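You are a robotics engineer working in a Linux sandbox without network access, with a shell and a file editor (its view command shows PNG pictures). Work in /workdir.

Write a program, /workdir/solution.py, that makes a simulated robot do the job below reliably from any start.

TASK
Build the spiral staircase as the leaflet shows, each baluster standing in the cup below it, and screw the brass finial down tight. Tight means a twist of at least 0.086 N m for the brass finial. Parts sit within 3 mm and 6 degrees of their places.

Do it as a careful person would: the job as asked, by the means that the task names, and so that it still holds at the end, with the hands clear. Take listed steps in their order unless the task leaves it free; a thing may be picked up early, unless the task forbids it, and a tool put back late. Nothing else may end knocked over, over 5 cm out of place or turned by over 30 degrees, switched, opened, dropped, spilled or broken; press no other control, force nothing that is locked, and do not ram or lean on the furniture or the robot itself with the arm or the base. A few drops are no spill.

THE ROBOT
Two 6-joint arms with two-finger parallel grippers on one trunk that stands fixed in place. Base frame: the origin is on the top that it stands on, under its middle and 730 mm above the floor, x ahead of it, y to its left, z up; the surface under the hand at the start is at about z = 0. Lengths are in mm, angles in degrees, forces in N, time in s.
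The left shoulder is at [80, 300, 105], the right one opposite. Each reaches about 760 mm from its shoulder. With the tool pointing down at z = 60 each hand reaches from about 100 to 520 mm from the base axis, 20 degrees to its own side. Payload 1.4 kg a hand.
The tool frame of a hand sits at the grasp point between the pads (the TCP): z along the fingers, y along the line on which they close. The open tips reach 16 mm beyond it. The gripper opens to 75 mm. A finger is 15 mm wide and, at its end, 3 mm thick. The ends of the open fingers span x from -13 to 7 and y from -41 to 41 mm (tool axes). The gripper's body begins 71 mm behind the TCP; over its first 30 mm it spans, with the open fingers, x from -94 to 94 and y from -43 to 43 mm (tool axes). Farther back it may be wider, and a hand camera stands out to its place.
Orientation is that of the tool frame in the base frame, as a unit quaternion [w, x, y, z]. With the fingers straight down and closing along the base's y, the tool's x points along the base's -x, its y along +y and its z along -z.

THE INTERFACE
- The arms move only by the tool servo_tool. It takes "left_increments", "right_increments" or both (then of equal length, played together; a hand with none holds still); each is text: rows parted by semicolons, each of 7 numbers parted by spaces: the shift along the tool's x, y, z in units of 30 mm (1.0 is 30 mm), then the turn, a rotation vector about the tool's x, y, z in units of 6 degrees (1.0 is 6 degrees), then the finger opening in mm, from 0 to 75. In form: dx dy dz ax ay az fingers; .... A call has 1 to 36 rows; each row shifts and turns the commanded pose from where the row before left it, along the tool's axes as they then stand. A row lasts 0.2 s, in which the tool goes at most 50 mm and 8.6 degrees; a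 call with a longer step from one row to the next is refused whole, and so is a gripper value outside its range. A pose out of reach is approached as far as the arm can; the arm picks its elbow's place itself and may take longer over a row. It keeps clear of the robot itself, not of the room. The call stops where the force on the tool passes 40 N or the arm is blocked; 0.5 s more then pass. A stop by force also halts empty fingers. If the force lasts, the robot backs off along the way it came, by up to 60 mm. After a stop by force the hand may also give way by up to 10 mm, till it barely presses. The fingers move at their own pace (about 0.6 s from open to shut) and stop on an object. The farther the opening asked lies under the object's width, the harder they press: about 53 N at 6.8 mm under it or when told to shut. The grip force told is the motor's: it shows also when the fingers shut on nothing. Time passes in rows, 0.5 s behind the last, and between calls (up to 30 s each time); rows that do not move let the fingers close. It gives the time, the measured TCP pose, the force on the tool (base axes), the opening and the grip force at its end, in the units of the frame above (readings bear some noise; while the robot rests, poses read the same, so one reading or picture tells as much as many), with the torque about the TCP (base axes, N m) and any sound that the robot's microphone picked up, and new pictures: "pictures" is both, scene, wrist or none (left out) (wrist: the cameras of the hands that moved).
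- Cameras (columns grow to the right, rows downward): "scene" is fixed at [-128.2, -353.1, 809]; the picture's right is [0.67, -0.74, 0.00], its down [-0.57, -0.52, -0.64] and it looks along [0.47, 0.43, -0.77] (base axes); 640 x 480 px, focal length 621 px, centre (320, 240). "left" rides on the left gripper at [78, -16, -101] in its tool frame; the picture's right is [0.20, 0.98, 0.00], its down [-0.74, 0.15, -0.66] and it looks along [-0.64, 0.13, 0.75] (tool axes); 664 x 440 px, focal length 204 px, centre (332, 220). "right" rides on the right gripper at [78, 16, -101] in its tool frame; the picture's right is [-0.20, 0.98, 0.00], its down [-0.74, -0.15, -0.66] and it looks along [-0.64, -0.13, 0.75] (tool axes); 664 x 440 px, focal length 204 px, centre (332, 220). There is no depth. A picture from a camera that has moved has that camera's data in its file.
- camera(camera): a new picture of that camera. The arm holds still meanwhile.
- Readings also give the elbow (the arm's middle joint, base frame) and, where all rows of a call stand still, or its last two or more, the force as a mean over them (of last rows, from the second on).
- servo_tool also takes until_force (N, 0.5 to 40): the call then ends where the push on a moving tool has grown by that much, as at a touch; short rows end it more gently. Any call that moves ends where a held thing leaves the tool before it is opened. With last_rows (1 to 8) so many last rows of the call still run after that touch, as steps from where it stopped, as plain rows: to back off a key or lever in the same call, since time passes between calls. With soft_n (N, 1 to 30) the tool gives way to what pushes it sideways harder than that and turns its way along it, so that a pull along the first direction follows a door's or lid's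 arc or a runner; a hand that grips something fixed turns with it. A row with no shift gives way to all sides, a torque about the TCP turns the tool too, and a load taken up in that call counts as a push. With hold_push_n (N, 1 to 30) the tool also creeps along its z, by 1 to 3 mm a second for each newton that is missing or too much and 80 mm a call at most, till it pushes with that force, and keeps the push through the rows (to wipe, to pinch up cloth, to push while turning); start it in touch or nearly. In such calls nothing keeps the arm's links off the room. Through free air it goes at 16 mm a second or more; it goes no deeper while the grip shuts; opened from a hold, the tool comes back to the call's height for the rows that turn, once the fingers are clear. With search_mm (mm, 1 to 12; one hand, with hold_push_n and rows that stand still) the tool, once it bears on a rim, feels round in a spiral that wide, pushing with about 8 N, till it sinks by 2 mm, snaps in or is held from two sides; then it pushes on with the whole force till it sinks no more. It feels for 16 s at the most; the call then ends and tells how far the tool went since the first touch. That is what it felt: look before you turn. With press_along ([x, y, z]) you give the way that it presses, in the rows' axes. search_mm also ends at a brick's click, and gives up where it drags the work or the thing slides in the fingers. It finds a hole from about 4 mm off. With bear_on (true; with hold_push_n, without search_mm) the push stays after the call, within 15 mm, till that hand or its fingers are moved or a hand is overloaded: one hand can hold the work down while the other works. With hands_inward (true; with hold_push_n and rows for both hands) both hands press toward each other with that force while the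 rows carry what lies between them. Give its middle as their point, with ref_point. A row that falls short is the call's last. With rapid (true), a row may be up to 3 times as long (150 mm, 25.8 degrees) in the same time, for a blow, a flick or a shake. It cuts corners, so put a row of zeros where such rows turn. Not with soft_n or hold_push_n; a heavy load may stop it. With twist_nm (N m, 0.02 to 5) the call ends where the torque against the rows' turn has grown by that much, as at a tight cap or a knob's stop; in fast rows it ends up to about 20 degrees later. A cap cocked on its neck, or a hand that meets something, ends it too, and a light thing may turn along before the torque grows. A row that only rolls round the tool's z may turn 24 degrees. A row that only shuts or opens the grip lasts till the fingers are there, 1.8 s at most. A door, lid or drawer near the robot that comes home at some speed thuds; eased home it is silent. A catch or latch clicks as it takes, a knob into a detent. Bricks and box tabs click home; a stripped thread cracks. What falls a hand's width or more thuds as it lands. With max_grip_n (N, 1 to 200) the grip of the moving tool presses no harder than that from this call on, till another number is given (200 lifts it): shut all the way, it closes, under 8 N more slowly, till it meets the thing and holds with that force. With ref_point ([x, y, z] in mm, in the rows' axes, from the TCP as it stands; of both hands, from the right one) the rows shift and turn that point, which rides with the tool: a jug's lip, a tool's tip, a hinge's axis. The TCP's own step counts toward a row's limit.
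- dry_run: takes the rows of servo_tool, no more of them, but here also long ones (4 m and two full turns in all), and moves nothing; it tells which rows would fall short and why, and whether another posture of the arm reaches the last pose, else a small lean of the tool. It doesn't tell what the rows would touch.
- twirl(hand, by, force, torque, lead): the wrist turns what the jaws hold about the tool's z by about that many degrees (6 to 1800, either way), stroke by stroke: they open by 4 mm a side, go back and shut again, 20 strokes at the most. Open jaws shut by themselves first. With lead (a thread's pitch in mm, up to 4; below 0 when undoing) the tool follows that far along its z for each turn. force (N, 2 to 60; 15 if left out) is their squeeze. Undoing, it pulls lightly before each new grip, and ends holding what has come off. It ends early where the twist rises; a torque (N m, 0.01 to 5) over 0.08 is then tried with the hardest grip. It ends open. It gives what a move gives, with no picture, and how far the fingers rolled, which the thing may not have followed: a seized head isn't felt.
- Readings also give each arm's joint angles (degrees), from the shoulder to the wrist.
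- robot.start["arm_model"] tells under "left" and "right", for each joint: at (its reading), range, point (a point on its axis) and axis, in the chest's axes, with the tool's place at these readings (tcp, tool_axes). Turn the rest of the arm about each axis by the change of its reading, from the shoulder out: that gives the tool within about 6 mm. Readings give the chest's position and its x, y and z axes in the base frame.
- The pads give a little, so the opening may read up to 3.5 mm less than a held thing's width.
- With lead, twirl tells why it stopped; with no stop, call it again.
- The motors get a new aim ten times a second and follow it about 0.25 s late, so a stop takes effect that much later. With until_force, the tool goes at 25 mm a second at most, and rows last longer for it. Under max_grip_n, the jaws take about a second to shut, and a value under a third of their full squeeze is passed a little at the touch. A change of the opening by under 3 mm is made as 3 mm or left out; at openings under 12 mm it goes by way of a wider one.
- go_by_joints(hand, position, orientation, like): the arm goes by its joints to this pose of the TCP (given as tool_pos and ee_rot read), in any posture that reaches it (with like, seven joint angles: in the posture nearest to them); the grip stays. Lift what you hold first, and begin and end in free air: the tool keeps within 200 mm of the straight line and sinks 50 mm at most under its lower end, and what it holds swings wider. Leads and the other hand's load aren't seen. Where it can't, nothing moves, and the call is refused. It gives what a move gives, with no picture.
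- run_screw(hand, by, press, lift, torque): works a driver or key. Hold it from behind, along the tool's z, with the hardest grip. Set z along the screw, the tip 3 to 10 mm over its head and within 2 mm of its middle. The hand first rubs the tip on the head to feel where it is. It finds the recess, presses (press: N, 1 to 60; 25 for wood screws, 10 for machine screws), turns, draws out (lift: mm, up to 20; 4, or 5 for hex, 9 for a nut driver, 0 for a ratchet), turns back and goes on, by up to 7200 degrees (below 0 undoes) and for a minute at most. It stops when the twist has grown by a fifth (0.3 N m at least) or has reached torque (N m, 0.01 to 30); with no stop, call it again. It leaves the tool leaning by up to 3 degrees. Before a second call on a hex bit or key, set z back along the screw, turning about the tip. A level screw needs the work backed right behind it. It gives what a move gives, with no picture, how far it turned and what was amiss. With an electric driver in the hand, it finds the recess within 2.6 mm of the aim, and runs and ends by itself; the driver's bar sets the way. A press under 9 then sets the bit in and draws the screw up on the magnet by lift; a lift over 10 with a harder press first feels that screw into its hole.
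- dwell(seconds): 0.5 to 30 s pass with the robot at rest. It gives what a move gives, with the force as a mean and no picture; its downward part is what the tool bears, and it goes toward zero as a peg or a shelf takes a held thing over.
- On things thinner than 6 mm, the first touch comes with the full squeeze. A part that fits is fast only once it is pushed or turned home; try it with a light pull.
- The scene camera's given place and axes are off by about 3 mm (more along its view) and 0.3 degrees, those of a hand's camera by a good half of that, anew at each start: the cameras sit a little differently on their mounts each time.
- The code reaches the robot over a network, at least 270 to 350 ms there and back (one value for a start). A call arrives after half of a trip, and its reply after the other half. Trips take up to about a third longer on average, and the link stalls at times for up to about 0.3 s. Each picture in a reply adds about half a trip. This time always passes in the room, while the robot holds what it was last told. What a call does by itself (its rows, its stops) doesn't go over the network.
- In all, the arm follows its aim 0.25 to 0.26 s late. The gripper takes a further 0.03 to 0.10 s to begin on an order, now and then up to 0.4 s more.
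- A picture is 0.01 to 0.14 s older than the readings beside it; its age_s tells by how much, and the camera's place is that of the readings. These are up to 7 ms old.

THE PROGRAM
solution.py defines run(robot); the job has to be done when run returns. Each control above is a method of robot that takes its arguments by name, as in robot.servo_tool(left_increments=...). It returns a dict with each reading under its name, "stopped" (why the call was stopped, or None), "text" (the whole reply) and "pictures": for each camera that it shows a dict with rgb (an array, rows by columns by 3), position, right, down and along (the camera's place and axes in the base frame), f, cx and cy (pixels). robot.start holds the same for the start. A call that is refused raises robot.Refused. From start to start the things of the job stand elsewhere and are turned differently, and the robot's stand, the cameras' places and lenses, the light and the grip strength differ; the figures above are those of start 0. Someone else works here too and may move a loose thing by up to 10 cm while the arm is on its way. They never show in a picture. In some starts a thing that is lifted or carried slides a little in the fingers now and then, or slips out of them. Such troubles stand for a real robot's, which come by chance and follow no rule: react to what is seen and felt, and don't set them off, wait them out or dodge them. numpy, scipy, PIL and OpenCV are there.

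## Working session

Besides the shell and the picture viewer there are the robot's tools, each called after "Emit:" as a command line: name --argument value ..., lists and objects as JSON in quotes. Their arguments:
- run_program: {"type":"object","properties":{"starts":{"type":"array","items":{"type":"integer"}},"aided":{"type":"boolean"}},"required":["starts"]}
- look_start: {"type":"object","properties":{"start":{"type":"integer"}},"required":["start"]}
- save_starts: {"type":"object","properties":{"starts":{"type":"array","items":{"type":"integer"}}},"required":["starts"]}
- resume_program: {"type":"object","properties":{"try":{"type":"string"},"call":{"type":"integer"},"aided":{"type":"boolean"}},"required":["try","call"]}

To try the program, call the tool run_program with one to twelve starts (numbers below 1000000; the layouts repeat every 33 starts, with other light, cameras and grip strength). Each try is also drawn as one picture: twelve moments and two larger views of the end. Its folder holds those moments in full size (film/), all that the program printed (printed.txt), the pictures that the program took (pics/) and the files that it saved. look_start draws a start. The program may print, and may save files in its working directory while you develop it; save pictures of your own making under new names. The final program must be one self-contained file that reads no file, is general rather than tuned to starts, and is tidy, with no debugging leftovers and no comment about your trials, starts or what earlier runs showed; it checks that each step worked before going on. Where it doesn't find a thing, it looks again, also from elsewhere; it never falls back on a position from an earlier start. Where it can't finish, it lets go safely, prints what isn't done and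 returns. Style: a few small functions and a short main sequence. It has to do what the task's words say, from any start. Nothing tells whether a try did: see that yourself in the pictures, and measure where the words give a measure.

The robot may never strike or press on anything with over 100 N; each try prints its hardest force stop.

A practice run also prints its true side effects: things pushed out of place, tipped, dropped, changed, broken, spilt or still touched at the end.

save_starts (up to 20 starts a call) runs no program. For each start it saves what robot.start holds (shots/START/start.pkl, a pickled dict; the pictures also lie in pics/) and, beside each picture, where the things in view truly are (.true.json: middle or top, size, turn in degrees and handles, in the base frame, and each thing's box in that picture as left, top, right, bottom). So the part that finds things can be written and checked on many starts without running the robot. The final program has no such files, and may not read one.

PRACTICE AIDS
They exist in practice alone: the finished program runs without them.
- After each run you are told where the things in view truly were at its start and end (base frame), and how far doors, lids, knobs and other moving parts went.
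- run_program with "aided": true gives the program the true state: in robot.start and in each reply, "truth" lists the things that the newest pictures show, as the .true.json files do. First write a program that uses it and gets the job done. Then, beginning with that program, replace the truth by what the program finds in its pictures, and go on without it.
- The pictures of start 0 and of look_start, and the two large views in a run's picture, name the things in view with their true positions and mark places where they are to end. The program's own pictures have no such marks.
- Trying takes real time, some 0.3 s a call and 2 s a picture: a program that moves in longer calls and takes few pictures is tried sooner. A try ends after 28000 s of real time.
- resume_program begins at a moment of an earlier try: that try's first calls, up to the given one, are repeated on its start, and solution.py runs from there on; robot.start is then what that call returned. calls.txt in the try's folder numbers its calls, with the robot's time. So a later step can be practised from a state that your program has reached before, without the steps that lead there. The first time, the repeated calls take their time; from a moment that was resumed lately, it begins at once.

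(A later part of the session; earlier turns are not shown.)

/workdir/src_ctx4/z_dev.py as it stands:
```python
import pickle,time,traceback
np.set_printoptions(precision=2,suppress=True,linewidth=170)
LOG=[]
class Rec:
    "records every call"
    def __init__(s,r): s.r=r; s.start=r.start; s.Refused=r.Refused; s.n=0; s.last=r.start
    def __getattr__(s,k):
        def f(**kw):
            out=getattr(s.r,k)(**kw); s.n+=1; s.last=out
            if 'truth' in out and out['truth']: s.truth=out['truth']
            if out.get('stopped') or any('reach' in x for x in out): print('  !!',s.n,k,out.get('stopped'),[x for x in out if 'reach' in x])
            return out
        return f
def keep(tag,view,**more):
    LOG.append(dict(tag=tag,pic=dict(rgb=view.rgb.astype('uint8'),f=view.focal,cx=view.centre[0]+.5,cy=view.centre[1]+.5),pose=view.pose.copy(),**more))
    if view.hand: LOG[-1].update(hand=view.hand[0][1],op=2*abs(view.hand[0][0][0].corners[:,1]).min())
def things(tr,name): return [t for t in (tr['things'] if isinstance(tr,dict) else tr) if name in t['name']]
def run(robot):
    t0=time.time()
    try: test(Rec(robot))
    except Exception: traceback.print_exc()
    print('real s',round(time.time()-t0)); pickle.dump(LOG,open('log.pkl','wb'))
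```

```bash
cd /workdir && cat src/f_survey.py src/g_plan.py
```

```text
# ---------------------------------------------------------------- looking round

HIGH = 75.0  # the hand keeps above this while it is not known where everything lies


def viewpoints(room, arm, target, near, far, floor):
    """Joint positions from which an arm's camera sees a point past its own fingers and what they hold."""
    poses, eye, wide = [], arm.mount[:3, 3], 40 if arm.load else 25
    held = unit(arm.load.beads()[:, :3] - eye) if arm.load else np.empty((0, 3))
    for heading, lean, across, below, distance in room.dice.uniform([-70, 0, -wide, 8, near], [70, 75, wide, wide - 3, far], (900, 5)):
        hand, ray = tool((0, 0, 0), bearing(target - arm.root) + heading, lean), (turn(x=across) @ turn(y=-below))[:3, 2]
        if (held @ ray < 0.955).all():
            poses.append(shift(*target - place(hand, eye + ray * distance)) @ hand)
    joints = arm.solve(np.reshape(poses, (-1, 4, 4)))
    return joints[(room.clearance(arm, joints, load=arm.load, floor=floor) > 28) & (slack(joints) > 4)]


def tour(room, arm, target, count):
    """Views of the place that target() tells, from postures as unlike each other as can be."""
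    visited = [arm.aim]
    for _ in range(count):
        choices = viewpoints(room, arm, target(), 170, 400 if arm is room.left else 480, HIGH)
        if len(choices):
            visited.append(choices[np.argmax(norm(choices[:, None] - np.array(visited), axis=2).min(1))])
            with suppress(Trouble):
                room.travel(arm, visited[-1], HIGH)
                yield arm.look()


def sweep(room, arm, azimuths, views):
    """Looks over the table from close to an arm's foot, minding the wall as it comes into view."""
    for azimuth in azimuths:
        room.walls = find_walls(views)
        goal = arm.solve(tool(arm.root + polar(160, azimuth, 195), azimuth, 12))
        with suppress(Trouble):
            if room.clearance(arm, goal)[0] > 20:
                room.travel(arm, goal, 150)
                views.append(arm.look())
    room.park(arm)


def study(room, arm, views, count):
    """Calibrates an arm on the base's tiles. The base may be moved meanwhile."""
    sightings, bases, cost = [], [room.base], 0.0
    earlier = [view for view in views if view.arm is arm and arm is room.left]
    for view in chain(earlier, tour(room, arm, lambda: room.base[:3, 3], 2 * count)):
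        views += [view] * (view not in views)
        seen = see_base(arm.place_view(view), room.built)
        if seen is not None:
            sighting, before = (view.joints, inv(view.pose) @ seen), cost
            moved = calibrate(arm, [*sightings, (*sighting, len(bases))], [*bases, seen])
            stayed = calibrate(arm, [*sightings, (*sighting, len(bases) - 1)], bases)
            bases, cost = moved if moved[1] + 15 < stayed[1] else stayed
            sightings.append((*sighting, len(bases) - 1))
            room.move_base(levelled(calibrate(arm, sightings, bases)[0][-1]))
        if len(sightings) >= count:
            break
    room.park(arm)
    if len(sightings) < 2 and arm is room.left:
        raise Trouble("the left camera does not make out the base")


def rise(arm):
    """Lifts a hand straight up, then draws it in over everything."""
    arm.anchor()
    position = arm.pose()[:3, 3]
    outward = bearing(position - arm.root)
    arm.follow(arm.line(tool([*position[:2], 140], bearing(-arm.pose()[:3, 0]), 5)))
    arm.grip(20)
    arm.follow(arm.line(tool([*position[:2], 270], outward, 38), 25))
    arm.follow(arm.line(tool(arm.root + polar(180, outward, 270), outward, 38), 25))


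def survey(room):
    """Finds the base, what stands round it and the loose parts, and calibrates both arms."""
    views = [room.scene(), room.left.look(), room.right.look()]
    for arm in room.arms:
        rise(arm)
    sweep(room, room.left, (0, 35, 70, -35, -70), views)
    sweep(room, room.right, (60, 25, -10), views)
    base = next((seen for view in views for seen in [see_base(view, [])] if seen is not None), None)
    if base is None:
        raise Trouble("the base is nowhere to be seen")
    room.built.append(Part(BASE, shift(*base[:2, 3], DECK) @ turn(z=bearing(base[:3, 0]))))
    views = views[1:]
    for arm, count in ((room.left, 10), (room.right, 5)):
        room.walls = find_walls([view.arm.place_view(view) for view in views], room.base)
        study(room, arm, views, count)
    room.walls = find_walls([view.arm.place_view(view) for view in views], room.base)
    for corner in ((250, -250), (-220, -50), (0, 220), (-150, -300), (0, 0)):
        find_parts(room, views, room.base[:2, 3], 450)
        if not any(room.missing(kind) for kind in ORDER):
            break
        views += look_round(room, room.base[:3, 3] + [*corner, 0], 3)


def look_round(room, target, count):
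    """Views of a place by either hand: the left one, if that gets near enough."""
    views = []
    for arm in room.arms:
        if len(views) < count and (arm is room.right or norm(target - arm.root) < 600):
            if not arm.load:
                arm.grip(20)
            views += tour(room, arm, lambda: target, count)
            room.park(arm)
    return views


def find_on_pole(room, views, kind):
    """Adds a part to the room if the views show it anywhere on the pole, or in its socket."""
    seat, entry = room.next_seat(kind)
    pose, _ = max((match(views, kind, place(seat, (0, 0, height)), kind.rests[:1]) for height in np.arange(0, entry, 5)),
                  key=lambda guess: guess[1])
    pose, share = verify(views, kind, pose, [(part.kind.solids, part.pose) for part in room.built[-4:]])
    if share > kind.share:
        room.loose.append(Part(kind, pose))


def search(room, kind, last):
    """Looks for a missing part: on the pole, round where it last was, then all over the table."""
    for extent, corner in ((180, None), (450, (-200, 0)), (450, (0, -250)), (450, (0, 220)), (450, (220, -250))):
        target = np.array([*last[:2], 0]) if corner is None else room.base[:3, 3] + [*corner, 0]
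        room.shunned = place(room.base, string((0, 0, 20), (0, 0, POLE + 20), 66, 30))
        views = look_round(room, target, 5)
        if views and kind is ORDER[len(room.built) - 1]:
            find_on_pole(room, views, kind)
        for fallen in (False, True) if views else ():
            find_parts(room, views, target, extent, fallen)
        if not room.missing(kind):
            return
    raise Trouble(f"a {kind.name} is nowhere to be seen")


def relocate(room):
    """Finds the base anew."""
    room.shunned = place(room.base, string((0, 0, 20), (0, 0, POLE), 90, 30))
    for arm in room.arms:
        for view in tour(room, arm, lambda: room.base[:3, 3], 6):
            seen = see_base(view, room.built, 12)
            if seen is not None:
                return room.move_base(levelled(seen))
        room.park(arm)
    raise Trouble("the base is nowhere to be seen")


# ---------------------------------------------------------------- choosing grips and ways

MARGINS = (3, 1, -1, -3)  # the least comfort allowed; the narrower ones only where nothing else is possible
STANDOFF = 36.0  # how far from a grip the hand begins and ends
LIFT, HOVER, LOW = 45.0, 12.0, 7.0  # heights of a held part over the table, over an entry and over its seat
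TURNS = np.arange(-150.0, 261, 5)  # by which a part on the pole may stand ahead of its place


def backed(poses, distance):
    """Tool poses drawn back and up."""
    poses = np.array(poses)
    poses[..., :3, 3] += distance * unit([0, 0, 1] - poses[..., :3, 2])
    return poses


def without(parts, part):
    return [other for other in parts if other is not part]


def strain(comfort, margin):
    return np.where(comfort > margin, (np.maximum(14 - comfort, 0) / 2.5) ** 2 + 10 * np.maximum(3 - comfort, 0), np.inf)


@lru_cache(maxsize=None)
def fits_round(kind, grip):
    """Whether the open hand gets to a grip without touching the part itself."""
    poses = np.array([backed(grip.pose, d) for d in np.linspace(0, STANDOFF, 4)])
    return hand_gaps(kind.beads, poses, grip.opening).min() > 2.5


def access(room, arm, kind, poses, choices, others, lift=LIFT):
    """The cost of getting to a part and lifting it, for each of its poses and each of some grips."""
    costs = np.full((len(poses), len(choices)), np.inf)
    for opening in {grip.opening for grip in choices}:
        same = np.array([grip.opening == opening and fits_round(kind, grip) for grip in choices])
        tools = np.array(poses)[:, None] @ np.array([grip.pose for grip in choices])[same]
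        coming = room.comfort(arm, [backed(tools, d) for d in np.linspace(0, STANDOFF, 4)], opening=opening, parts=others)
        going = room.comfort(arm, [shift(z=h) @ tools for h in (lift / 2, lift)], opening=opening - 10, parts=others)
        costs[:, same] = strain(np.vstack([coming, going]).min(0), room.margin)
    return costs + [grip.cost + 15 * room.failures[grip] for grip in choices]


def standing(seat, pose):
    """How a part stands to its seat: how far off the axis, how high, and by how much it is turned."""
    local = inv(seat) @ pose
    return norm(local[:2, 3]), local[2, 3], wrap(bearing(local[:3, 0]) - 80) + 80


class Plan:
    """The ways in which the left hand can bring the next part to its seat."""

    def __init__(self, room, kind, others):
        self.room, self.kind, self.others, self.grids = room, kind, others, {}
        self.seat, self.entry = room.next_seat(kind)
        self.grips = [grip for grip in kind.grips if grip.held is grip]
        self.release = access(room, room.left, kind, self.seat @ joint_turns(2, TURNS), self.grips, others, LOW)
        self.remaining = np.where(kind.round | (TURNS == 0), 0, np.inf)  # the cost of seating a part that rests at a turn
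        for here in np.flatnonzero((TURNS >= 10) & (TURNS <= 200) & (not kind.round)):
            way = np.arange(here, np.argmin(abs(TURNS)) - 1, -1)
            costs = self.release[here] + np.maximum.accumulate(self.release[way]) + self.remaining[way, None]
            self.remaining[here] = costs.min() + 35

    def threaded(self, pose):
        """Whether a part in this pose is on the pole or in its socket."""
        off, height, _ = standing(self.seat, pose)
        return off < 5.5 and height < self.entry - 2 and pose[2, 2] > 0.98

    def grid(self, grip):
        """The (height, turn) steps through which a grip can carry the part, and the strain of each."""
        heights = np.linspace(LOW, self.entry + HOVER, round(self.entry / 12) + 2)
        steps = np.stack(np.meshgrid(heights, TURNS, indexing="ij"), -1).reshape(-1, 2)
        if not self.kind.round:  # low down, the rail has to stay ahead of the baluster before it
            steps = steps[(abs(steps[:, 1] - 103) < 100) | (steps[:, 0] > 62) | (steps == [LOW, 0]).all(1)]
        poses = self.seat @ joint_turns(2, steps[:, 1])
        poses[:, :3, 3] += steps[:, :1] * self.seat[:3, 2]
        comfort = self.room.comfort(self.room.left, poses @ grip.pose, opening=grip.opening - 10, parts=self.others)
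        strains = strain(comfort, self.room.margin)
        return steps[strains < np.inf], strains[strains < np.inf]

    def way_down(self, grip, pose=None):
        """The cost and the steps of the best way to just over the seat: from a pose on the pole, or from over the entry."""
        endings = self.release[:, self.grips.index(grip)] + self.remaining
        if endings.min() == np.inf:
            return np.inf, None
        steps, strains = self.grids[grip] = self.grids.get(grip) or self.grid(grip)
        first = steps[:, 0] > self.entry + HOVER - 1
        if pose is not None:
            _, height, angle = standing(self.seat, pose)
            first = (abs(steps - [max(height, LOW), 0 if height < 20 and -25 < angle < 0 else angle]) < [7, 3]).all(1)
            endings = np.where((TURNS > max(angle - 10, 0)) & (height < 20 and not self.kind.round), np.inf, endings)
        if not first.any():
            return np.inf, None
        apart = abs(steps[:, None] - steps) / [12, 5]
        lengths = (apart < 1.4).all(2) * (norm(apart, axis=2) * (1 + strains) / 10 + (first * strains)[:, None])
        lengths, before, _ = dijkstra(lengths, indices=np.flatnonzero(first), return_predecessors=True, min_only=True)
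        costs = np.where(steps[:, 0] == LOW, lengths + endings[np.searchsorted(TURNS, steps[:, 1])], np.inf)
        return costs.min(), steps[trail(before, costs.argmin())]

    @lru_cache(maxsize=200)
    def placing(self, grip):
        return self.way_down(grip)[0]

    def way_on(self):
        """The same for the part in the hand."""
        left = self.room.left
        return self.way_down(left.hold, left.pose() @ left.load.pose if left.threaded else None)

    def possible(self):
        return any(self.placing(grip) < np.inf for grip in self.grips)

    def taking(self, poses, others, dead_end=np.inf):
        """The cost of the whole step for each pose of a loose part and each of its grips."""
        costs = access(self.room, self.room.left, self.kind, poses, self.kind.grips, others)
        costs[:, [grip.held is not grip and not self.kind.round for grip in self.kind.grips]] = np.inf
        return costs + [min(self.placing(grip.held), dead_end) if column.min() < np.inf else 0
                        for grip, column in zip(self.kind.grips, costs.T)]

    def retaking(self, pose):
        """The same for a part that is on the pole already."""
        costs = access(self.room, self.room.left, self.kind, [pose], self.kind.grips, self.others, LOW)
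        return costs + [self.way_down(grip.held, pose @ grip.pose @ inv(grip.held.pose))[0]
                        if cost < np.inf and grip.cost == grip.held.cost else np.inf for grip, cost in zip(self.kind.grips, costs[0])]

    def best_pick(self, parts):
        """The loose part to take next and the grip for it, or None."""
        costs = np.vstack([self.retaking(part.pose) if self.threaded(part.pose)
                           else self.taking([part.pose], without(self.others, part)) for part in parts])
        part, grip = np.unravel_index(costs.argmin(), costs.shape)
        return (parts[part], self.kind.grips[grip]) if costs.min() < np.inf else None

    def best_restaging(self, parts):
        """The arm, part, grip and new resting pose of the best way to put a part within the left hand's means, or None."""
        options = []
        for arm, part in product(self.room.arms, parts):
            others = without(self.others, part)
            costs = access(self.room, arm, self.kind, [part.pose], self.kind.grips, others)[0]
            best = np.argsort(costs)[:min(12, (costs < np.inf).sum())]
            options.append((*self.best_place(arm, [self.kind.grips[i] for i in best], costs[best], others), arm, part))
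        cost, grip, pose, arm, part = min(options, key=lambda option: option[0])
        return (arm, part, grip, pose) if cost < 1000 else None

    def best_place(self, arm, choices, first_costs, others):
        kind, best = self.kind, (np.inf, None, None)
        rest = shift(*-place(kind.rests[1], kind.skeleton[:, :3]).mean(0)[:2]) @ kind.rests[1]
        for tried, spot in enumerate(free_spots(self.room, others) if choices else ()):
            poses = shift(*spot) @ joint_turns(2, np.arange(0, 360, 20)) @ rest
            costs = access(self.room, arm, kind, poses, [grip.held for grip in choices], others) + first_costs
            poses, costs = poses[costs.min(1) < np.inf], costs[costs.min(1) < np.inf]
            if len(poses):
                costs += self.taking(poses, others, dead_end=300).min(1, initial=1000)[:, None]
                pose, grip = np.unravel_index(costs.argmin(), costs.shape)
                best = min(best, (costs.min(), choices[grip], poses[pose]), key=lambda option: option[0])
            if best[0] < min(first_costs) + 15 * tried:
                break
        return best


def free_spots(room, others):
    """Places on the table just in front of the robot, the roomiest first."""
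    spots = np.array([(x, y, 0) for x in (130, 170) for y in range(-200, 641, 40)], float)
    beads = np.c_[spots + [0, 0, 40], np.full(len(spots), 55)][:, None]
    gaps = np.min([bead_gaps(beads, np.vstack([room.mast, *(part.beads() for part in others)])),
                   *(plane_gaps(beads, wall) for wall in room.walls), norm(spots - room.left.root, axis=1) - 170], 0)
    return spots[np.argsort(-gaps)[:(gaps > 0).sum()]]
```

```bash
cd /workdir && cat src/h_work.py
```

```text
# ---------------------------------------------------------------- taking and putting down

SQUEEZE = 40.0


def hiders(parts, pose):
    """The solids of those parts that stand near enough to a pose to hide what is there."""
    return [(part.kind.solids, part.pose) for part in parts if norm((part.pose - pose)[:3, 3]) < 130]


def across(view, prior, pose):
    """The pose, put as far from the camera as the prior: one view does not tell how far off a round thing is."""
    ray = unit(pose[:3, 3] - view.eye)
    return shift(*ray * (ray @ (prior - pose)[:3, 3])) @ pose


def in_hand(arm, view, edges):
    """The pose of the held part, by its edges in a view."""
    hand = fuse([(view, 0, (place(arm.grasp, edges[0]), *edges[1:]))], [arm.pose()], [[2.5, 1.5, 2.5, 1.5, 2.5, 1.5]])[0]
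    return across(view, arm.pose() @ arm.grasp, hand @ arm.grasp) if arm.load.kind.round else hand @ arm.grasp


def sink(arm, by):
    """Corrects how far off the held part is, where it shows higher by so much than a touch tells."""
    ray = unit((arm.load.pose - arm.mount)[:3, 3])
    slope = arm.pose()[2, :3] @ ray
    arm.load.pose = arm.grasp = shift(*-ray * by * slope / max(slope ** 2, 0.15)) @ arm.load.pose


def refit(room, arm, part, reach):
    """Corrects the pose of a loose part by a look from the hand. Tells whether the part is there."""
    view, others = arm.look(), hiders(without(room.parts, part), part.pose)
    doubt = [3, 3, 0.2 if part.lying() else 1.5, 2, 2, 3]
    fits = [trace(view, part.kind.at_rest, guess, doubt, reach, others) for guess in either_way(part.kind, part.pose)]
    pose, share, _ = fits[-1] if fits[-1][1] > fits[0][1] + 0.07 else fits[0]
    there = share > part.kind.share - 0.15
    part.pose = pose if there else part.pose
    return there


def approach(room, arm, part, grip):
    """Brings the open fingers round a part, looking at it on the way."""
    arm.grip(grip.opening)
    axis = part.pose[:3, 2]
    far = room.comfort(arm, [backed(part.pose @ grip.pose, distance) for distance in (60, 80)]).min() > 10
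    room.travel(arm, arm.solve(backed(part.pose @ grip.pose, 80 if far else STANDOFF)))
    part.lost = not refit(room, arm, part, 14)
    if part.lost:
        raise Trouble(f"the {part.kind.name} is not where it was")
    for distance in (STANDOFF, 10, 0)[not far:]:
        if axis @ part.pose[:3, 2] < 0:
            raise Trouble(f"the {part.kind.name} lies the other way round")
        arm.reach(backed(part.pose @ grip.pose, distance), max(distance / 4, 2))
        if distance:
            refit(room, arm, part, 5)


def take(room, arm, part, grip, threaded=False):
    """Picks a part up and measures how it lies in the fingers."""
    room.failures[grip] += 1
    approach(room, arm, part, grip)
    goal = arm.goal()
    if part.lying():  # fingertips on the table tell how deep it lies between them
        arm.tremble(arm.line(shift(z=-4 - arm.tips(goal)) @ goal, 2))
        goal = shift(z=arm.tips(arm.pose()) + part.kind.rests[1][2, 3] - part.middle()[2]) @ goal
    arm.grasp = shift(*(inv(arm.pose()) @ goal)[:3, 3] * [1, 0, 1]) @ inv(grip.held.pose)
    arm.grip(0, SQUEEZE)
    room.loose.remove(part)
    arm.load, arm.hold, arm.threaded, arm.mishaps = Part(part.kind, arm.grasp), grip.held, threaded, 0
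    arm.tremble(arm.line(shift(z=LOW if threaded else LIFT / 2) @ arm.goal(), 2.5))
    if not threaded:
        arm.settle(arm.line(shift(z=LIFT / 2) @ arm.goal()))
    view, expected = arm.look(), arm.pose() @ arm.load.pose
    _, share, edges = trace(view, part.kind.solids, expected, [2, 2, 2, 3, 3, 3], 8, hiders(room.parts, expected))
    if share < part.kind.share - 0.08:
        arm.mishaps += 1
        raise Trouble(f"the {part.kind.name} lies askew in the fingers")
    arm.load.pose = arm.grasp = inv(arm.pose()) @ in_hand(arm, view, edges)
    if part.lying():
        sink(arm, (arm.pose() @ arm.load.pose - expected)[2, 3])
    room.failures[grip] -= 1


def let_go(room, arm):
    """Opens the fingers and backs off. The part is among the loose ones again."""
    part, arm.load, arm.threaded = Part(arm.load.kind, arm.pose() @ arm.load.pose), None, False
    room.loose.append(part)
    arm.grip(arm.hold.opening)
    arm.settle(arm.line(backed(arm.goal(), STANDOFF)))
    return part


def put_down(room, arm, pose):
    """Lays the held part on the table."""
    goal = pose @ inv(arm.load.pose)
    goal[2, 3] -= place(pose, arm.load.kind.corners)[:, 2].min()
    room.travel(arm, arm.solve(shift(z=45) @ goal))
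    arm.reach(shift(z=10) @ goal)
    arm.tremble(arm.line(shift(z=-1) @ goal, 2))
    part = let_go(room, arm)
    part.lost = not refit(room, arm, part, 10)


def restage(room, arm, part, grip, pose):
    """Moves a part to where the left hand can do better with it."""
    take(room, arm, part, grip)
    put_down(room, arm, pose)


def set_aside(room, arm):
    """Lays the held part on a free place of the table."""
    _, _, pose = Plan(room, arm.load.kind, room.parts).best_place(arm, [arm.hold], [0], room.parts)
    if pose is None:
        raise Trouble(f"there is no place for the {arm.load.kind.name}")
    put_down(room, arm, pose)


# ---------------------------------------------------------------- bringing a part to its seat

def outlines(room, part, below):
    """Corrects a part's pose by a look from the left hand. Gives the view, its edges, and pose and edges of a part below it."""
    view, near = room.left.look(), hiders(without(without(room.parts, below), part), part.pose)
    pose, share, edges = trace(view, part.kind.solids, part.pose, [2] * 6, 8, [*near, (below.kind.solids, below.pose)])
    mark, mark_share, mark_edges = trace(view, below.kind.solids, below.pose, [2, 2, 1, 0.1, 0.1, 2], 10,
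                                         [*near, (part.kind.solids, pose)])
    part.lost = share < 0.3
    if part.lost:
        raise Trouble(f"the {part.kind.name} is not where it should be")
    part.pose = in_hand(room.left, view, edges) if room.left.load else pose
    return view, edges, *((mark, mark_edges) if mark_share > 0.3 else (below.pose, None))


def sight_entry(room, part):
    """Looks at a part near the pole's tip and corrects its pose. Gives its seat as it shows from there."""
    (seat, entry), tip = room.next_seat(part.kind), room.base @ shift(z=POLE)
    rod = Kind("pole", 0, [post((0, 0, 0), 2.8, -min(110, entry), 0, BRASS)], [(0, 0, 0, 3)])
    hand = room.left.pose()
    in_front = [(part.kind.solids, part.pose), (hand_solids(round(room.left.width())), hand)]
    if len(outline((hand @ room.left.mount)[:3, 3], rod.solids, tip, in_front)[0]) < 25:
        return sight(room, part)
    view, _, found, edges = outlines(room, part, Part(rod, tip))
    room.built[0].lost = edges is None
    if edges is None:
        raise Trouble("the pole is not where it should be")
    return shift(*(across(view, tip, found) - tip)[:3, 3]) @ seat


def sight(room, part):
    """Looks at a part near its seat and corrects its pose and the base's. Gives the seat as it shows from there."""
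    (seat, entry), below = room.next_seat(part.kind), room.built[-1 if len(room.built) > 2 else 0]
    view, edges, mark, mark_edges = outlines(room, part, below)
    tiles = tile_edges(view, mark @ inv(below.pose) @ room.base)
    off, height, angle = standing(mark @ inv(below.pose) @ seat, part.pose)
    threaded = room.left.threaded or (off < 6 and height < entry - 1)
    room.built[0].lost = not threaded and mark_edges is None and (tiles is None or part.kind is not NEWEL)
    if room.built[0].lost:
        raise Trouble("the base is not where it should be")
    sightings = [(view, index, found) for index, found in enumerate((tiles, mark_edges, edges)[:2 + threaded]) if found is not None]
    if sightings:
        poses = [room.base, below.pose, seat @ shift(z=height) @ turn(z=angle)]
        doubts = [[2, 2, 1, 0.3, 0.3, 2], [0.1, 0.1, 0.1, 0.2, 0.2, 0.1 if below.kind is BASE else 2], [0.3, 0.3, 3, 2, 2, 3]]
        base, mark, pose = fuse(sightings, poses, doubts, stacked=3)
        part.pose, seat = pose if threaded else part.pose, mark @ inv(below.pose) @ seat
        room.move_base(levelled(base))
    return seat


def sight_load(room, at_entry=False):
    """Looks how the held part lies in the left hand. Gives its seat, and how it stands to that."""
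    left = room.left
    part = Part(left.load.kind, left.pose() @ left.load.pose)
    seat = sight_entry(room, part) if at_entry else sight(room, part)
    left.load.pose = inv(left.pose()) @ part.pose
    return seat, standing(seat, part.pose)


def over(arm, seat, height, angle):
    """The tool pose that holds the load at some height and turn over its seat."""
    return seat @ shift(z=height) @ turn(z=angle) @ inv(arm.load.pose)


def touch_down(room, angle):
    """Stands the newel post on the tiles beside its socket. Level with them, its tip shows how far off it is."""
    left, (seat, _) = room.left, sight_load(room)
    spots = np.array([seat @ turn(z=angle) @ shift(*polar(17, side * a, 0)) @ turn(z=-angle) for side in (1, -1) for a in (60, 90, 120)])
    spots = spots[abs((inv(room.base) @ spots)[:, :2, 3]).max(1) < 68]
    spot = max(spots, key=lambda spot: room.comfort(left, over(left, spot, 0, angle)))
    left.settle(left.line(over(left, spot, 22, angle)))
    free = left.lag()
    for depth in (-5, -9, -13, -17):
        left.tremble(left.line(over(left, spot, depth, angle), 2))
        if left.lag() > free + 4:
            break
    _, (_, height, _) = sight_load(room)
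    sink(left, height)
    left.settle(left.line(over(left, spot, 22, angle)))


def thread(room, plan, angle):
    """Sets the held part over the pole's tip or into its socket, trying nearer and farther if it does not go on."""
    left, depth, on_pole = room.left, max(plan.entry - 11, plan.kind.proud - 3), plan.kind is not NEWEL
    room.travel(left, left.solve(over(left, plan.seat, plan.entry + HOVER, angle)))
    left.trim()
    if not on_pole:
        touch_down(room, angle)
        left.reach(over(left, room.next_seat(NEWEL)[0], plan.entry + HOVER, angle))
    away = unit((plan.seat - left.pose() @ left.mount)[:3, 3] * [1, 1, 0])
    for farther in (0, 2, -2, 3.5, -3.5, 0):
        for look in range(3):
            seat = shift(*farther * away) @ sight_load(room, on_pole)[0]
            if look and standing(seat, left.pose() @ left.load.pose)[0] < 1:
                break
            left.reach(over(left, seat, plan.entry + 5, angle), 1.2)
        left.tremble(left.line(over(left, seat, depth, angle), 1))
        seat, (off, height, _) = sight_load(room, on_pole)
        if off < 6 and -4 < height < depth + 5:
            left.threaded, left.mishaps = True, 0
            return depth
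        left.reach(shift(z=plan.entry + 8 - depth) @ left.goal())
    room.built[0].lost = True
    raise Trouble(f"the {plan.kind.name} does not go on")


def lower(room, seat, way):
    """Carries the held part along the pole through (height, turn) steps.

    A bore that drags bends the arm upward and then jams, so the part leans against that, and anew wherever it binds."""
    left, done, outward = room.left, 0, turn(z=bearing(seat[:3, 3] - room.left.root))
    offset = (inv(seat) @ left.pose() @ left.load.pose)[:2, 3]
    steps = [step for start, end in zip(way, way[1:])
             for step in np.linspace(start, end, int(max(abs(end - start) / [4, 3])) + 2)[1:]]

    def poses(stretch, lean):
        return [about(place(seat, (0, 0, height + 8)), turn(*place(outward, (*lean, 0)) * min(height / 25, 1)))
                @ over(left, seat @ shift(*offset * min(height / max(way[0, 0], 25), 1)), height, angle) for height, angle in stretch]

    for tries, lean in enumerate([(0, 0.7), (0, 1.6), (1.2, 1.2), (-1.2, 1.2), (0, 2.5), (2, 0.5), (-2, 0.5), (0, -0.5)]):
        if tries:
            left.tremble(left.line(poses([steps[done]], lean)[0], 4))
        while done < len(steps):
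            left.follow(shaken(left.rows(poses((steps + steps[-1:] * 3)[done:done + 4], lean))))
            if left.lag() > 8:
                break
            done += 4
        else:
            return left.settle()
        done = int(np.clip(done + 2 - left.lag() // 4, 0, len(steps) - 1))
    left.tremble(left.line(poses([steps[done]], (0, 0))[0], 4))
    raise Trouble(f"the {left.load.kind.name} sticks on the pole")


def set_home(room, angle):
    """Sets the held part down from just over its seat. At a turn of zero, the baluster's foot feels for its cup."""
    left, kind = room.left, room.left.load.kind
    for _ in range(3):
        seat, (_, _, now) = sight_load(room)
        turned = standing(seat, left.goal() @ left.load.pose)[2] + np.clip(wrap(angle - now), -8, 8)
        if kind.round or abs(now - angle) < 2.5:
            break
        left.settle(left.line(over(left, seat, LOW, turned)))
    feel = 0 if angle or kind.round else 1.2
    ahead, behind = (over(left, seat, kind.proud - 2.5, turned + aside) for aside in (feel, -feel))
    left.tremble(left.rows([*between(left.goal(), ahead, 1), *between(ahead, behind, 0.5)]))


def accept(room, part, seat):
    """Counts a part as built if its bore and, on a tread or the landing, the baluster's foot are in their places."""
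    kind, first = part.kind, len(room.built) == 2
    sag = np.eye(4) if kind.round else about((0, 0, RISE / 2), turn(-1, 0.3) if first else turn(-0.3, 1.9))
    (off, height, angle), tilt = standing(seat, part.pose), (inv(seat @ sag) @ part.pose)[2]
    in_cup = tilt[2] > 0.996 if kind.round else abs(angle) < 3.9 and REACH * tilt[0] + height / 2 < 1.8
    if off < 3 and -3.5 < height < kind.proud + 3.5 and in_cup:
        room.loose.remove(part)
        room.built.append(Part(kind, room.next_seat(kind)[0] @ sag))


def install(room, plan):
    """Brings the held part from anywhere down to its seat, or as near to it as this grip allows."""
    left, begun = room.left, room.left.threaded
    if begun and left.mishaps:
        sight_load(room)
    cost, way = plan.way_on()
    if begun:
        way = np.vstack([standing(plan.seat, left.pose() @ left.load.pose)[1:], *([way] if cost < np.inf else [])])
    elif cost == np.inf or left.mishaps > 1:
        return set_aside(room, left)
    else:
        way = np.minimum(way, [thread(room, plan, way[0, 1]), np.inf])
    if plan.kind not in (NEWEL, FINIAL):
        lower(room, room.next_seat(plan.kind)[0], np.vstack([way, (LOW, way[-1, 1])]))
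    if plan.kind not in (NEWEL, FINIAL) or begun:
        set_home(room, way[-1, 1])
    part = let_go(room, left)
    accept(room, part, sight(room, part))


def advance(room, kind):
    """Takes the next step toward having a part of this kind in its place. One that lies on the base comes first."""
    if room.right.load:
        set_aside(room, room.right)
    room.park(room.right)
    parts = [part for part in room.loose if part.kind is kind]
    begun = [part for part in parts if abs(place(inv(room.base), part.middle())[:2]).max() < 75][:1]
    if not (parts or room.left.load):
        return search(room, kind, room.base[:3, 3])
    for room.margin in MARGINS:
        plan = Plan(room, kind, [part for part in room.parts if part not in begun])
        if room.left.load:
            if plan.way_on()[0] < np.inf:
                return install(room, plan)
        elif pick := plan.best_pick(begun or parts):
            return take(room, room.left, *pick, plan.threaded(pick[0].pose))
        elif plan.possible() and not (begun and plan.threaded(begun[0].pose)):
            room.park(room.left)
            if move := plan.best_restaging(begun or parts):
                return restage(room, *move)
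    if not room.left.load:
        raise Trouble(f"neither hand can get at the next {kind.name}")
    install(room, plan)


# ---------------------------------------------------------------- screwing the finial down

TWIST = 0.15  # N m at which a stroke ends
WRENCH = tool((0, 0, 13), 0, 56) @ shift(z=-7)  # the tool's pose in the frame of the finial's seat


def orbit(room):
    """The tool poses of the longest clockwise stroke round the finial that is clear."""
    left, centre = room.left, room.built[-1].pose[:3, 3]
    poses = shift(*centre) @ joint_turns(2, bearing(centre - left.root) + np.arange(57, -58, -6)) @ WRENCH
    clear = room.comfort(left, [poses, backed(poses, STANDOFF)], opening=34, parts=room.built[:-1]).min(0) > MARGINS[0]
    poses = max((poses[run][clear[run]] for run in np.split(np.arange(len(poses)), np.flatnonzero(~clear))), key=len)
    if len(poses) < 6:
        raise Trouble("there is no room to turn the finial")
    return poses


def find_axis(room):
    """Looks at the finial from both ends of the stroke. Gives the gap that is left under it."""
    left, poses, (sleeve, finial), sightings = room.left, backed(orbit(room), STANDOFF), room.built[-2:], []
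    left.hold = FINIAL.grips[0]
    left.grip(34)
    room.travel(left, left.solve(poses[-1]))
    for path in (poses[-1:], poses[::-1]):
        left.settle(left.rows(path))
        view = left.look()
        for index, part in enumerate((finial, sleeve)):
            pose = part.pose @ shift(z=3 * (part is finial))
            _, share, edges = trace(view, part.kind.solids, pose, [4, 4, 3, 0.1, 0.1, 1], 12, hiders(without(room.built, part), pose))
            if share > 0.3:
                sightings.append((view, index, edges))
    if sum(index == 0 for _, index, _ in sightings) < 2:
        room.built[0].lost = True
        raise Trouble("the finial is not where it should be")
    top, below = fuse(sightings, [finial.pose @ shift(z=3), sleeve.pose], [[5, 5, 3, 0.1, 0.1, 1]] * 2, [0.5, 0.5, 0.5, 0.1, 0.1, 0.1])
    room.move_base(shift(*(top - finial.pose)[:2, 3]) @ room.base)
    return (top - below)[2, 3] - SLEEVE.height


def stroke(arm, poses):
    """Grips the finial, turns it through the poses and lets go. Tells whether the twist has ended the turn."""
    arm.grip(0, 45)
    if not arm.holding():
        raise Trouble("the fingers have missed the finial")
    path = np.array(arm.rows(shift(z=-1) @ poses))
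    try:
        arm.follow((path[1:] + 0.8 * FRICTION * np.clip(np.diff(path, axis=0) / 0.3, -1, 1))[:7], twist_nm=TWIST)
    except Trouble:
        if "torque" not in (arm.reply["stopped"] or ""):
            raise
        arm.droop, droop = np.zeros(6), arm.droop
        arm.grip(34)
        arm.anchor()
        arm.droop = droop
        return True
    arm.follow(shaken([*path[7:], path[-1], path[-1]]))
    arm.grip(34)
    return False


def tighten(room):
    """Screws the finial down until two strokes in a row end at the twist, with no gap left under it."""
    left, stops = room.left, 0
    for _ in range(16):
        gap = find_axis(room)
        if stops >= 2 and gap < 2.5:
            return
        poses, stops = orbit(room), 0
        left.reach(poses[0])
        for _ in range(5):
            stops = stops + 1 if stroke(left, poses) else 0
            here = np.argmin(norm(left.solve(poses) - left.aim, axis=1))
            left.settle(left.rows(poses[here::-1]))
            if stops >= 2:
                break
        left.settle(left.line(backed(poses[0], STANDOFF)))
    raise Trouble("the finial does not get tight")


def untwist(room):
    """Turns the landing, and by their balusters the treads, back against the way in which the finial drags them."""
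    left, landing, others = room.left, room.built[-3], without(room.built, room.built[-3])
    costs = access(room, left, LANDING, landing.pose @ joint_turns(2, [-5, 5]), LANDING.grips, others, 0).sum(0)
    if costs.min() == np.inf:
        raise Trouble("the landing is out of reach")
    grip = LANDING.grips[costs.argmin()]
    approach(room, left, landing, grip)
    left.grip(0, 15)
    left.tremble(left.line(about(room.base[:3, 3], turn(z=8)) @ left.goal(), 1.5))
    left.grip(grip.opening)
    left.settle(left.line(backed(left.goal(), STANDOFF)))
    refit(room, left, landing, 5)
```

```bash
cd /workdir && cat src/i_main.py src/z_dev.py | cut -c1-220
```

```text
# ---------------------------------------------------------------- the job

def steady(room, arm):
    """After trouble: lets go of what has slipped or will not move on the pole, or else backs off."""
    arm.reply, arm.mishaps = room.robot.dwell(seconds=0.5), arm.mishaps + 1
    if arm.load and (not arm.holding() or (arm.threaded and arm.mishaps > 3)):
        arm.aim = arm.reading()
        part = let_go(room, arm)
        part.lost = not refit(room, arm, part, 12)
    elif arm.load and not arm.threaded and arm.goal()[2, 3] < 320:
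        arm.settle(arm.line(shift(z=25) @ arm.goal()))
    elif not arm.load and arm.opening == 0:
        arm.grip(40)
        arm.settle(arm.line(backed(arm.goal(), STANDOFF)))


def find_lost(room):
    """Looks for whatever is not where it was."""
    if room.built[0].lost:
        relocate(room)
        room.built[0].lost = False
    for part in [part for part in room.loose if part.lost]:
        room.loose.remove(part)
        search(room, part.kind, part.middle())


def attempt(room, step, *arguments):
    """Does a step. Tells whether that went without trouble, and tidies up if not."""
    try:
        find_lost(room)
        room.shunned, room.margin = (), MARGINS[0]
        step(room, *arguments)
        return True
    except (Trouble, room.robot.Refused) as trouble:
        print(f"Trouble: {trouble}.")
    for arm in room.arms:
        with suppress(Trouble):
            steady(room, arm)
    return False


def build(room):
    """Puts the parts in place in their order, and tightens the finial."""
    for number, kind in enumerate(ORDER, 1):
        for _ in range(14):
            if len(room.built) <= number:
                attempt(room, advance, kind)
        if len(room.built) <= number:
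            raise Trouble(f"part {number}, a {kind.name}, and those after it are not in place")
    for step in (tighten, untwist, tighten):
        if not any(attempt(room, step) for _ in range(4)) and step is tighten:
            raise Trouble("the finial is not tight")


def run(robot):
    room = Room(robot)
    try:
        survey(room)
        build(room)
        print("The staircase is built and the finial is tight.")
    except (Trouble, robot.Refused) as trouble:
        print(f"Not done: {trouble}.")
    for arm in room.arms:
        with suppress(Trouble):
            if arm.load:
                (let_go if arm.threaded else set_aside)(room, arm)
            room.park(arm)


# ======== development only
import pickle,time,traceback,base64,builtins
np.set_printoptions(precision=1,suppress=True,linewidth=200)
LOG=[]; TXT=open('log.txt','w'); KINDS=dict(tread=TREAD,landing=LANDING,sleeve=SLEEVE,newel=NEWEL,finial=FINIAL,base=BASE); NAME={v:k for k,v in KINDS.items()}
class Rec:
    def __init__(s,r): s.r=r; s.start=r.start; s.Refused=r.Refused; s.n=0; s.last=r.start; s.truth=[]
    def __getattr__(s,k):
        def f(**kw):
            out=getattr(s.r,k)(**kw); s.n+=1; s.last=out if 'time_s' in out else s.last
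            if out.get('truth'): t=out['truth']; s.truth=[x for x in (t['things'] if isinstance(t,dict) else t) if any(w in x['name'] for w in KINDS)]
            odd={x:out[x] for x in out if not x.startswith(('left_','right_','chest','time','text','stopped','pictures','truth','arm_model','taken','stops so','left j','right j')) or 'reach' in x}
            if out.get('stopped') or odd: say('  !!',k,str(out.get('stopped'))[:90],str(odd)[:150])
            return out
        return f
def say(*a): builtins.print('%4d %5.0f'%(REC.n,REC.last.get('time_s',0)),*a,file=TXT,flush=True)
def print(*a): say(*a); OUT.append(' '.join(map(str,a)))
OUT=[]
def gname(g):
    h=g.held; return '~'*(h is not g)+'%s%.0f/%.0f'%('h' if h.width==17.7 else 'e' if h.width==28.4 else 'b' if h.cost else '',bearing(h.pose[:3,1])-90,np.degrees(np.arctan2(-h.pose[2,0],-h.pose[2,2])))
def brief(x):
    if isinstance(x,Part): return '%s@%s'%(NAME[x.kind],x.pose[:3,3].round())
    if isinstance(x,Grip): return gname(x)
    if isinstance(x,(Arm,Kind)): return x.name
    if isinstance(x,np.ndarray): return str(x[:3,3]) if x.shape==(4,4) else str(x) if x.size<7 else '..'
    if isinstance(x,(tuple,list)): return '('+' '.join(map(brief,x))+')' if len(x)<5 else '..'
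    if isinstance(x,(float,np.floating)): return '%.1f'%x
    return '' if isinstance(x,(Room,Plan,View)) else str(x)
def spy(name,before=True,after=None):
    f=globals()[name]
    def g(*a,**k):
        if before: say(name,*map(brief,a))
        r=f(*a,**k)
        if after: after(r,*a)
        return r
    globals()[name]=g
_look=Arm.look
def look(arm):
    v=_look(arm); v.n=(REC.n,arm.name); LOG.append(dict(tag='view',n=v.n,pose=v.pose,hand=v.hand[0][1],op=v.opening,q=v.joints,truth=REC.truth)); return v
Arm.look=look
_settle=Arm.settle
def settle(arm,*a,**k):
    _settle(arm,*a,**k); LOG.append(dict(tag='rest',n=REC.n,arm=arm.name,aim=arm.aim,sent=arm.sent,q=arm.reading(),lag=(arm.pose()-arm.goal())[:3,3],load=bool(arm.load)))
Arm.settle=settle
_follow=Arm.follow; LAGS=[]
def follow(arm,path,**k):
    _follow(arm,path,**k)
    if len(path)<=5 and len(path)>1: LAGS.append('%.0f'%(arm.pose()-arm.goal())[2,3])
Arm.follow=follow
spy('lower',False,lambda r,room,seat,way:(say('   lags',*LAGS,'way',way[[0,-1]].round().tolist()),LAGS.clear()))
SHARES=[]
def traced(r,view,solids,pose,doubt,reach=0,others=()):
    if hasattr(view,'n'):
        k=next((n for n,x in KINDS.items() if x.solids is solids or x.at_rest is solids),'rod'); SHARES.append('%s%s%.2f'%(view.n[1][0].upper(),k[0],r[1]))
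        LOG.append(dict(tag='trace',n=view.n,kind=k,prior=pose,fit=r[0],share=r[1],vpose=view.pose,hand=view.hand[0][1],op=view.opening,len=-solids[0].corners[:,2].min()))
spy('trace',False,traced)
def shares(): s=' '.join(SHARES[-4:]); SHARES.clear(); return s
def lag(arm): return 'lag%s'%(arm.pose()-arm.goal())[:3,3]
def inhand(arm): d=arm.hold.pose@arm.load.pose; return 'hand%s%s w%.1f'%(d[:3,3],rotation(d),arm.width())
def true(kind,near):
    T=[t for t in REC.truth if NAME[kind] in t['name']]
    if not T: return ''
    t=min(T,key=lambda t:norm(np.array(t['centre'])-near)); return 'T%s y%d t%d'%(np.array(t['centre']).astype(int),t['yaw'],t['tilt'])
CEN={TREAD:(29.5,6.4,36.5),LANDING:(29.5,21,36.5),SLEEVE:(0,0,28),NEWEL:(0,0,34),FINIAL:(0,0,17),BASE:(0,0,95)}
def versus(kind,pose): c=place(pose,CEN[kind]); return '%s %s y%.0f %s'%(NAME[kind],c,bearing(pose[:3,0]),true(kind,c))
for _n in ('put_down','restage','thread','lower','set_home','set_aside','touch_down','search','relocate','tighten','steady','study'): spy(_n)
spy('take',True,lambda r,room,arm,*a:say('   took',inhand(arm),shares()))
spy('refit',False,lambda r,room,arm,part,reach:say('   refit',r,versus(part.kind,part.pose),lag(arm),shares()))
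spy('sight_load',False,lambda r,room,*a:say('   sight',(inv(r[0])@room.left.pose()@room.left.load.pose)[:3,3],'a%.1f'%r[1][2],inhand(room.left),lag(room.left),shares(),'base',room.base[:2,3],true(BASE,0)))
spy('accept',False,lambda r,room,part,seat:say('   accept',part not in room.loose,(inv(seat)@part.pose)[:3,3],rotation(inv(seat)@part.pose),versus(part.kind,part.pose),shares()))
spy('find_axis',False,lambda r,room:say('   axis gap %.1f'%r,versus(FINIAL,room.built[-1].pose),true(BASE,0),shares()))
spy('stroke',False,lambda r,arm,poses,*a:say('   stroke',len(poses),r,lag(arm)))
spy('find_parts',False,lambda r,room,*a:say('   found; missing',[k.name for k in set(ORDER) if room.missing(k)>0]))
def surveyed(r,room):
    say('walls',np.array([*(w[0][3] for w in room.walls),room.walls[1][1][3]]),'base',room.base[:3,3],'%.0f'%bearing(room.base[:3,0]))
    for a in room.arms: say(a.name,a.bias,a.stand[:3,3],rotation(a.stand))
    REC.truth=list({tuple(t['centre']):t for e in LOG if e['tag']=='view' for t in e['truth']}.values())
    for p in room.parts: say('   ',versus(p.kind,p.pose))
spy('survey',False,surveyed)
def freeze(room):
    part=lambda p:p and (NAME[p.kind],p.pose.copy(),p.lost)
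    arms=[{**{k:v for k,v in a.__dict__.items() if k not in('robot','reply','load','hold')},'load':part(a.load),'hold':a.load and a.load.kind.grips.index(a.hold)} for a in room.arms]
    return pickle.dumps(dict(arms=arms,loose=[part(p) for p in room.loose],built=[part(p) for p in room.built],walls=room.walls,mast=room.mast,n=REC.n))
def thaw(robot,blob):
    S=pickle.loads(blob); part=lambda p:p and Part(KINDS[p[0]],p[1],p[2]); room=Room.__new__(Room); room.robot=robot; room.dice=np.random.default_rng(0); room.failures=Counter(); room.shunned=(); room.margin=3; arms=[]
    for d in S['arms']:
        a=Arm.__new__(Arm); a.mishaps=0; a.threaded=False; a.__dict__.update(d); a.robot=robot; a.reply=robot.start; a.load=part(d['load']); a.grasp=d.get('grasp',a.load and a.load.pose); a.hold=a.load and a.load.kind.gr
    room.left,room.right=room.arms=tuple(arms); room.loose=[part(p) for p in S['loose']]; room.built=[part(p) for p in S['built']]; room.walls=S['walls']; room.mast=S['mast']; robot.n=S['n']; return room
_attempt=attempt
class Enough(Exception): pass
LIMIT=99; TROUBLES=99
def attempt(room,step,*a):
    LOG.append(dict(tag='state',n=REC.n,blob=freeze(room))); say('STEP',len(room.built),*map(brief,a),'cpu %.0f mem %d'%(time.process_time(),__import__('resource').getrusage(0).ru_maxrss/1e3)); ROOM[:]=[room]
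    if len(room.built)>LIMIT or sum(o.startswith('Trouble') for o in OUT)>=TROUBLES: raise Enough
    return _attempt(room,step,*a)
_run=run; ROOM=[]; STATE=None
def run(robot):
    global REC
    t0=time.time(); REC=Rec(robot)
    try:
        if STATE: build(thaw(REC,base64.b64decode(STATE)))
        else: _run(REC)
    except Enough: pass
    except Exception: say(traceback.format_exc()); OUT.append(traceback.format_exc()[-150:])
    builtins.print('built',len(ROOM[0].built)-1 if ROOM else None,'real',round(time.time()-t0),'troubles',sum(o.startswith('Trouble') for o in OUT),OUT[-1:]); pickle.dump(LOG,open('log.pkl','wb'))
def stack(tag):
    T=sorted([t for t in REC.truth if t['centre'][2]>45],key=lambda t:t['centre'][2]); b=[t for t in T if 'base' in t['name']]
    if b: say('   STACK',tag,b[0]['centre'][:2],b[0]['yaw'],*('%s%d:%d/%d'%(t['name'].split()[-1][0],t['centre'][2],wrap(t['yaw']-b[0]['yaw']+75-30*round((t['centre'][2]-50)/17)) if 'stair' in t['name'] else t['yaw'],t['
for _n in ('find_axis','untwist'): spy(_n,False,lambda r,*a,_n=_n:stack(_n))
```

```bash
cd /workdir && cat tmp/sub.py && cat dev.py | cut -c1-240 && cat tmp/lb.sh && ls runs | tail -60 | tr '\n' ' ' && grep -h "walls" runs/0[23]*/log.txt | wc -l
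```

```text
def sub(f,a,b,n=1):
    f='/workdir/src/'+f if '/' not in f else f
    s=open(f).read(); assert s.count(a)==n,(f,a,s.count(a)); open(f,'w').write(s.replace(a,b))
import sys,glob,pickle,json,time
from PIL import Image
for _f in sorted(glob.glob('/workdir/src/[a-y]_*.py')): exec(compile(open(_f).read(),_f,'exec'))
np.set_printoptions(precision=2,suppress=True,linewidth=180)
def truth(s): 
    return json.load(open(f'/workdir/shots/{s}/pics/000_scene.true.json'))['things']
def tile(view,marks,S=400,box=None,label='',pad=1.25,gamma=.7):
    "marks: list of (world points or pixels, colour)"
    U=[(view.project(m) if m.shape[-1]==3 else m,c) for m,c in marks]
    if box is None:
        u=U[0][0]; lo,hi=np.clip(u.min(0),0,None),np.minimum(u.max(0),view.rgb.shape[1::-1]); w=max((hi-lo).max(),10)*pad+6; o=(lo+hi)/2-w/2
    else: o=np.array(box[:2],float); w=box[2]
    z=S/w
    im=cv2.warpAffine(np.float32(view.rgb),np.array([[z,0,-o[0]*z],[0,z,-o[1]*z]]),(S,S),flags=cv2.INTER_CUBIC)/255.
    im=np.ascontiguousarray((np.clip(im/max(np.percentile(im,99),.1),0,1)**gamma*255).astype('uint8'))
    for u,c in U:
        if c is not None:
            for p in np.clip((u-o)*z,-99,9999): cv2.circle(im,(int(round(p[0])),int(round(p[1]))),1,c,-1)
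    if view.focal<300: im=np.ascontiguousarray(im[::-1,::-1])
    cv2.putText(im,str(label),(4,14),0,.5,(0,0,255),1); return im
def sheet(tiles,cols=4,name='/workdir/tmp/a.png'):
    tiles=list(tiles); cols=min(cols,len(tiles))
    while len(tiles)%cols: tiles.append(tiles[0]*0)
    Image.fromarray(np.vstack([np.hstack(tiles[i:i+cols]) for i in range(0,len(tiles),cols)])).save(name)
def contour(view,shape,pose,others=()): return place(pose,outline(view.eye,shape,pose,[*others,*view.hand])[0])
RED=(255,0,0); CYAN=(0,255,255); YEL=(255,255,0)
def logs(run):
    L=pickle.load(open(glob.glob('/workdir/runs/%s*'%run)[0]+'/log.pkl','rb'))
    for e in L:
        if 'pic' in e: e['view']=View(e['pic'],e['pose'],[(hand_solids(e['op']),e['hand'])] if 'hand' in e else ())
    return L
def ortho(view,x0=-100,x1=750,y0=-400,y1=850,res=1.,z=0):
    X,Y=np.meshgrid(np.arange(x1,x0,-res),np.arange(y1,y0,-res),indexing='ij'); P=np.dstack([X,Y,0*X+z]); u=view.project(P)
    im=sample(view.rgb,u); im[((P-view.eye)@view.pose[:3,2]<10)]=0; im=np.ascontiguousarray(im.astype('uint8'))
    for x in range(int(np.ceil(x0/100))*100,x1,100): cv2.line(im,(0,int((x1-x)/res)),(9999,int((x1-x)/res)),(0,255,255),1); cv2.putText(im,str(x),(2,int((x1-x)/res)-2),0,.4,(255,0,0),1)
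    for y in range(int(np.ceil(y0/100))*100,y1,100): cv2.line(im,(int((y1-y)/res),0),(int((y1-y)/res),9999),(0,255,255),1); cv2.putText(im,str(y),(int((y1-y)/res)+2,12),0,.4,(255,0,0),1)
    return im
def views(s):
    E,tb=pickle.load(open('/workdir/tmp/views_%d.pkl'%s,'rb'))
    for e in E: e['view']=View(e['pic'],e['pose'],[(hand_solids(round(e['op'])),e['hand'])] if 'hand' in e else ())
    return E,tb
KINDS=dict(tread=TREAD,landing=LANDING,sleeve=SLEEVE,newel=NEWEL,finial=FINIAL,base=BASE)
class Run:
    "a run of the dev build: its log and pictures"
    def __init__(s,name):
        s.dir=glob.glob('/workdir/runs/%s'%name)[0]; s.L=pickle.load(open(s.dir+'/log.pkl','rb')); s.V={e['n']:e for e in s.L if e['tag']=='view'}; s.T=[e for e in s.L if e['tag']=='trace']; s.files=dict(zip(list(s.V)[::-1],sorted((f[:-4] f
    def pic(s,n):
        f=s.files[n]; assert f.endswith(n[1]); p=json.load(open(f+'.json')); p['rgb']=np.array(Image.open(f+'.png').convert('RGB')); return p
    def view(s,n):
        e=s.V[n]; v=View(s.pic(n),e['pose'],[(hand_solids(e['op']),e['hand'])]); v.n=n; v.joints=e['q']; v.opening=e['op']; return v
    def room(s,n=None):
        e=[e for e in s.L if e['tag']=='state' and (n is None or e['n']>=n)][0]; S=pickle.loads(e['blob']); part=lambda p:p and Part(KINDS[p[0]],p[1],p[2]); room=Room.__new__(Room); room.dice=np.random.default_rng(0); room.failures=Counter(
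        for d in S['arms']:
            a=Arm.__new__(Arm); a.threaded=False; a.mishaps=0; a.__dict__.update(d); a.load=part(d['load']); a.grasp=d.get('grasp',a.load and a.load.pose); a.hold=a.load and a.load.kind.grips[d['hold']]; arms.append(a)
        room.left,room.right=room.arms=tuple(arms); room.loose=[part(p) for p in S['loose']]; room.built=[part(p) for p in S['built']]; room.walls=S['walls']; room.mast=S['mast']; room.n=e['n']; return room
    def views(s,room,lo=0,hi=None):
        out=[]
        for n in s.V:
            if lo<=n[0]<=(room.n if hi is None else hi): v=s.view(n); v.arm=room.arms[n[1]=='right']; out.append(v.arm.place_view(v))
        return out
    def show(s,calls,S=320,cols=4,pad=1.5):
        out=[]
        for n in [n for n in s.V if n[0] in calls]:
            v=s.view(n); T=[e for e in s.T if e['n']==n][-3:]; M=[]
            for e in T:
                v.pose=e['vpose']; so=[post((0,0,0),2.7,-e['len'],0,BRASS)] if e['kind']=='rod' else KINDS[e['kind']].solids
                M+=[(contour(v,so,e['fit']),RED),(contour(v,so,e['prior'])[::3],CYAN)]
            out.append(tile(v,[(np.vstack([m for m,_ in M]),None),*M],S,label='%d%s %s'%(n[0],n[1][0],' '.join('%.2f'%e['share'] for e in T)),pad=pad) if M else tile(v,[],S,box=(0,-112,664),label=n))
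        sheet(out,cols)
#!/bin/sh
# lb.sh RUN fromcall tocall [width] [exclude]
awk -v a=$2 -v b=$3 '$1+0>=a && $1+0<=b && $1 ~ /^[0-9]+$/' runs/$1/log.txt | grep -v -E "${5:-steady  right|STEP}" | sed 's/ T\[[^]]*109\].*$//; s/  */ /g; s/\[ /[/g; s/ \]/]/g; s/^ *\([0-9]*\) [0-9]*/\1/; s/ base \[.*//; s/\.[0-9]\([] ]\)/\1/g; s/\.\([] ]\)/\1/g' | cut -c1-${4:-140}
021_start26 022_start26 023_start26 024_start0 024_start1 024_start12 024_start17 024_start20 024_start25 024_start26 024_start28 024_start3 024_start31 024_start6 024_start7 025_start26 025_start3 026_start0 026_start14 026_start2 026_start20 026_start25 026_start7 027_start0 027_start14 027_start25 027_start3 027_start7 028_start0 028_start14 028_start25 028_start26 028_start3 028_start7 029_start0 029_start10 029_start14 029_start18 029_start25 029_start26 029_start3 029_start7 030_start18 031_start18 032_start26 033_start26 034_start26 035_start26 036_start0 036_start1 036_start10 036_start14 036_start18 036_start2 036_start24 036_start25 036_start3 036_start4 036_start7 036_start9 37
```

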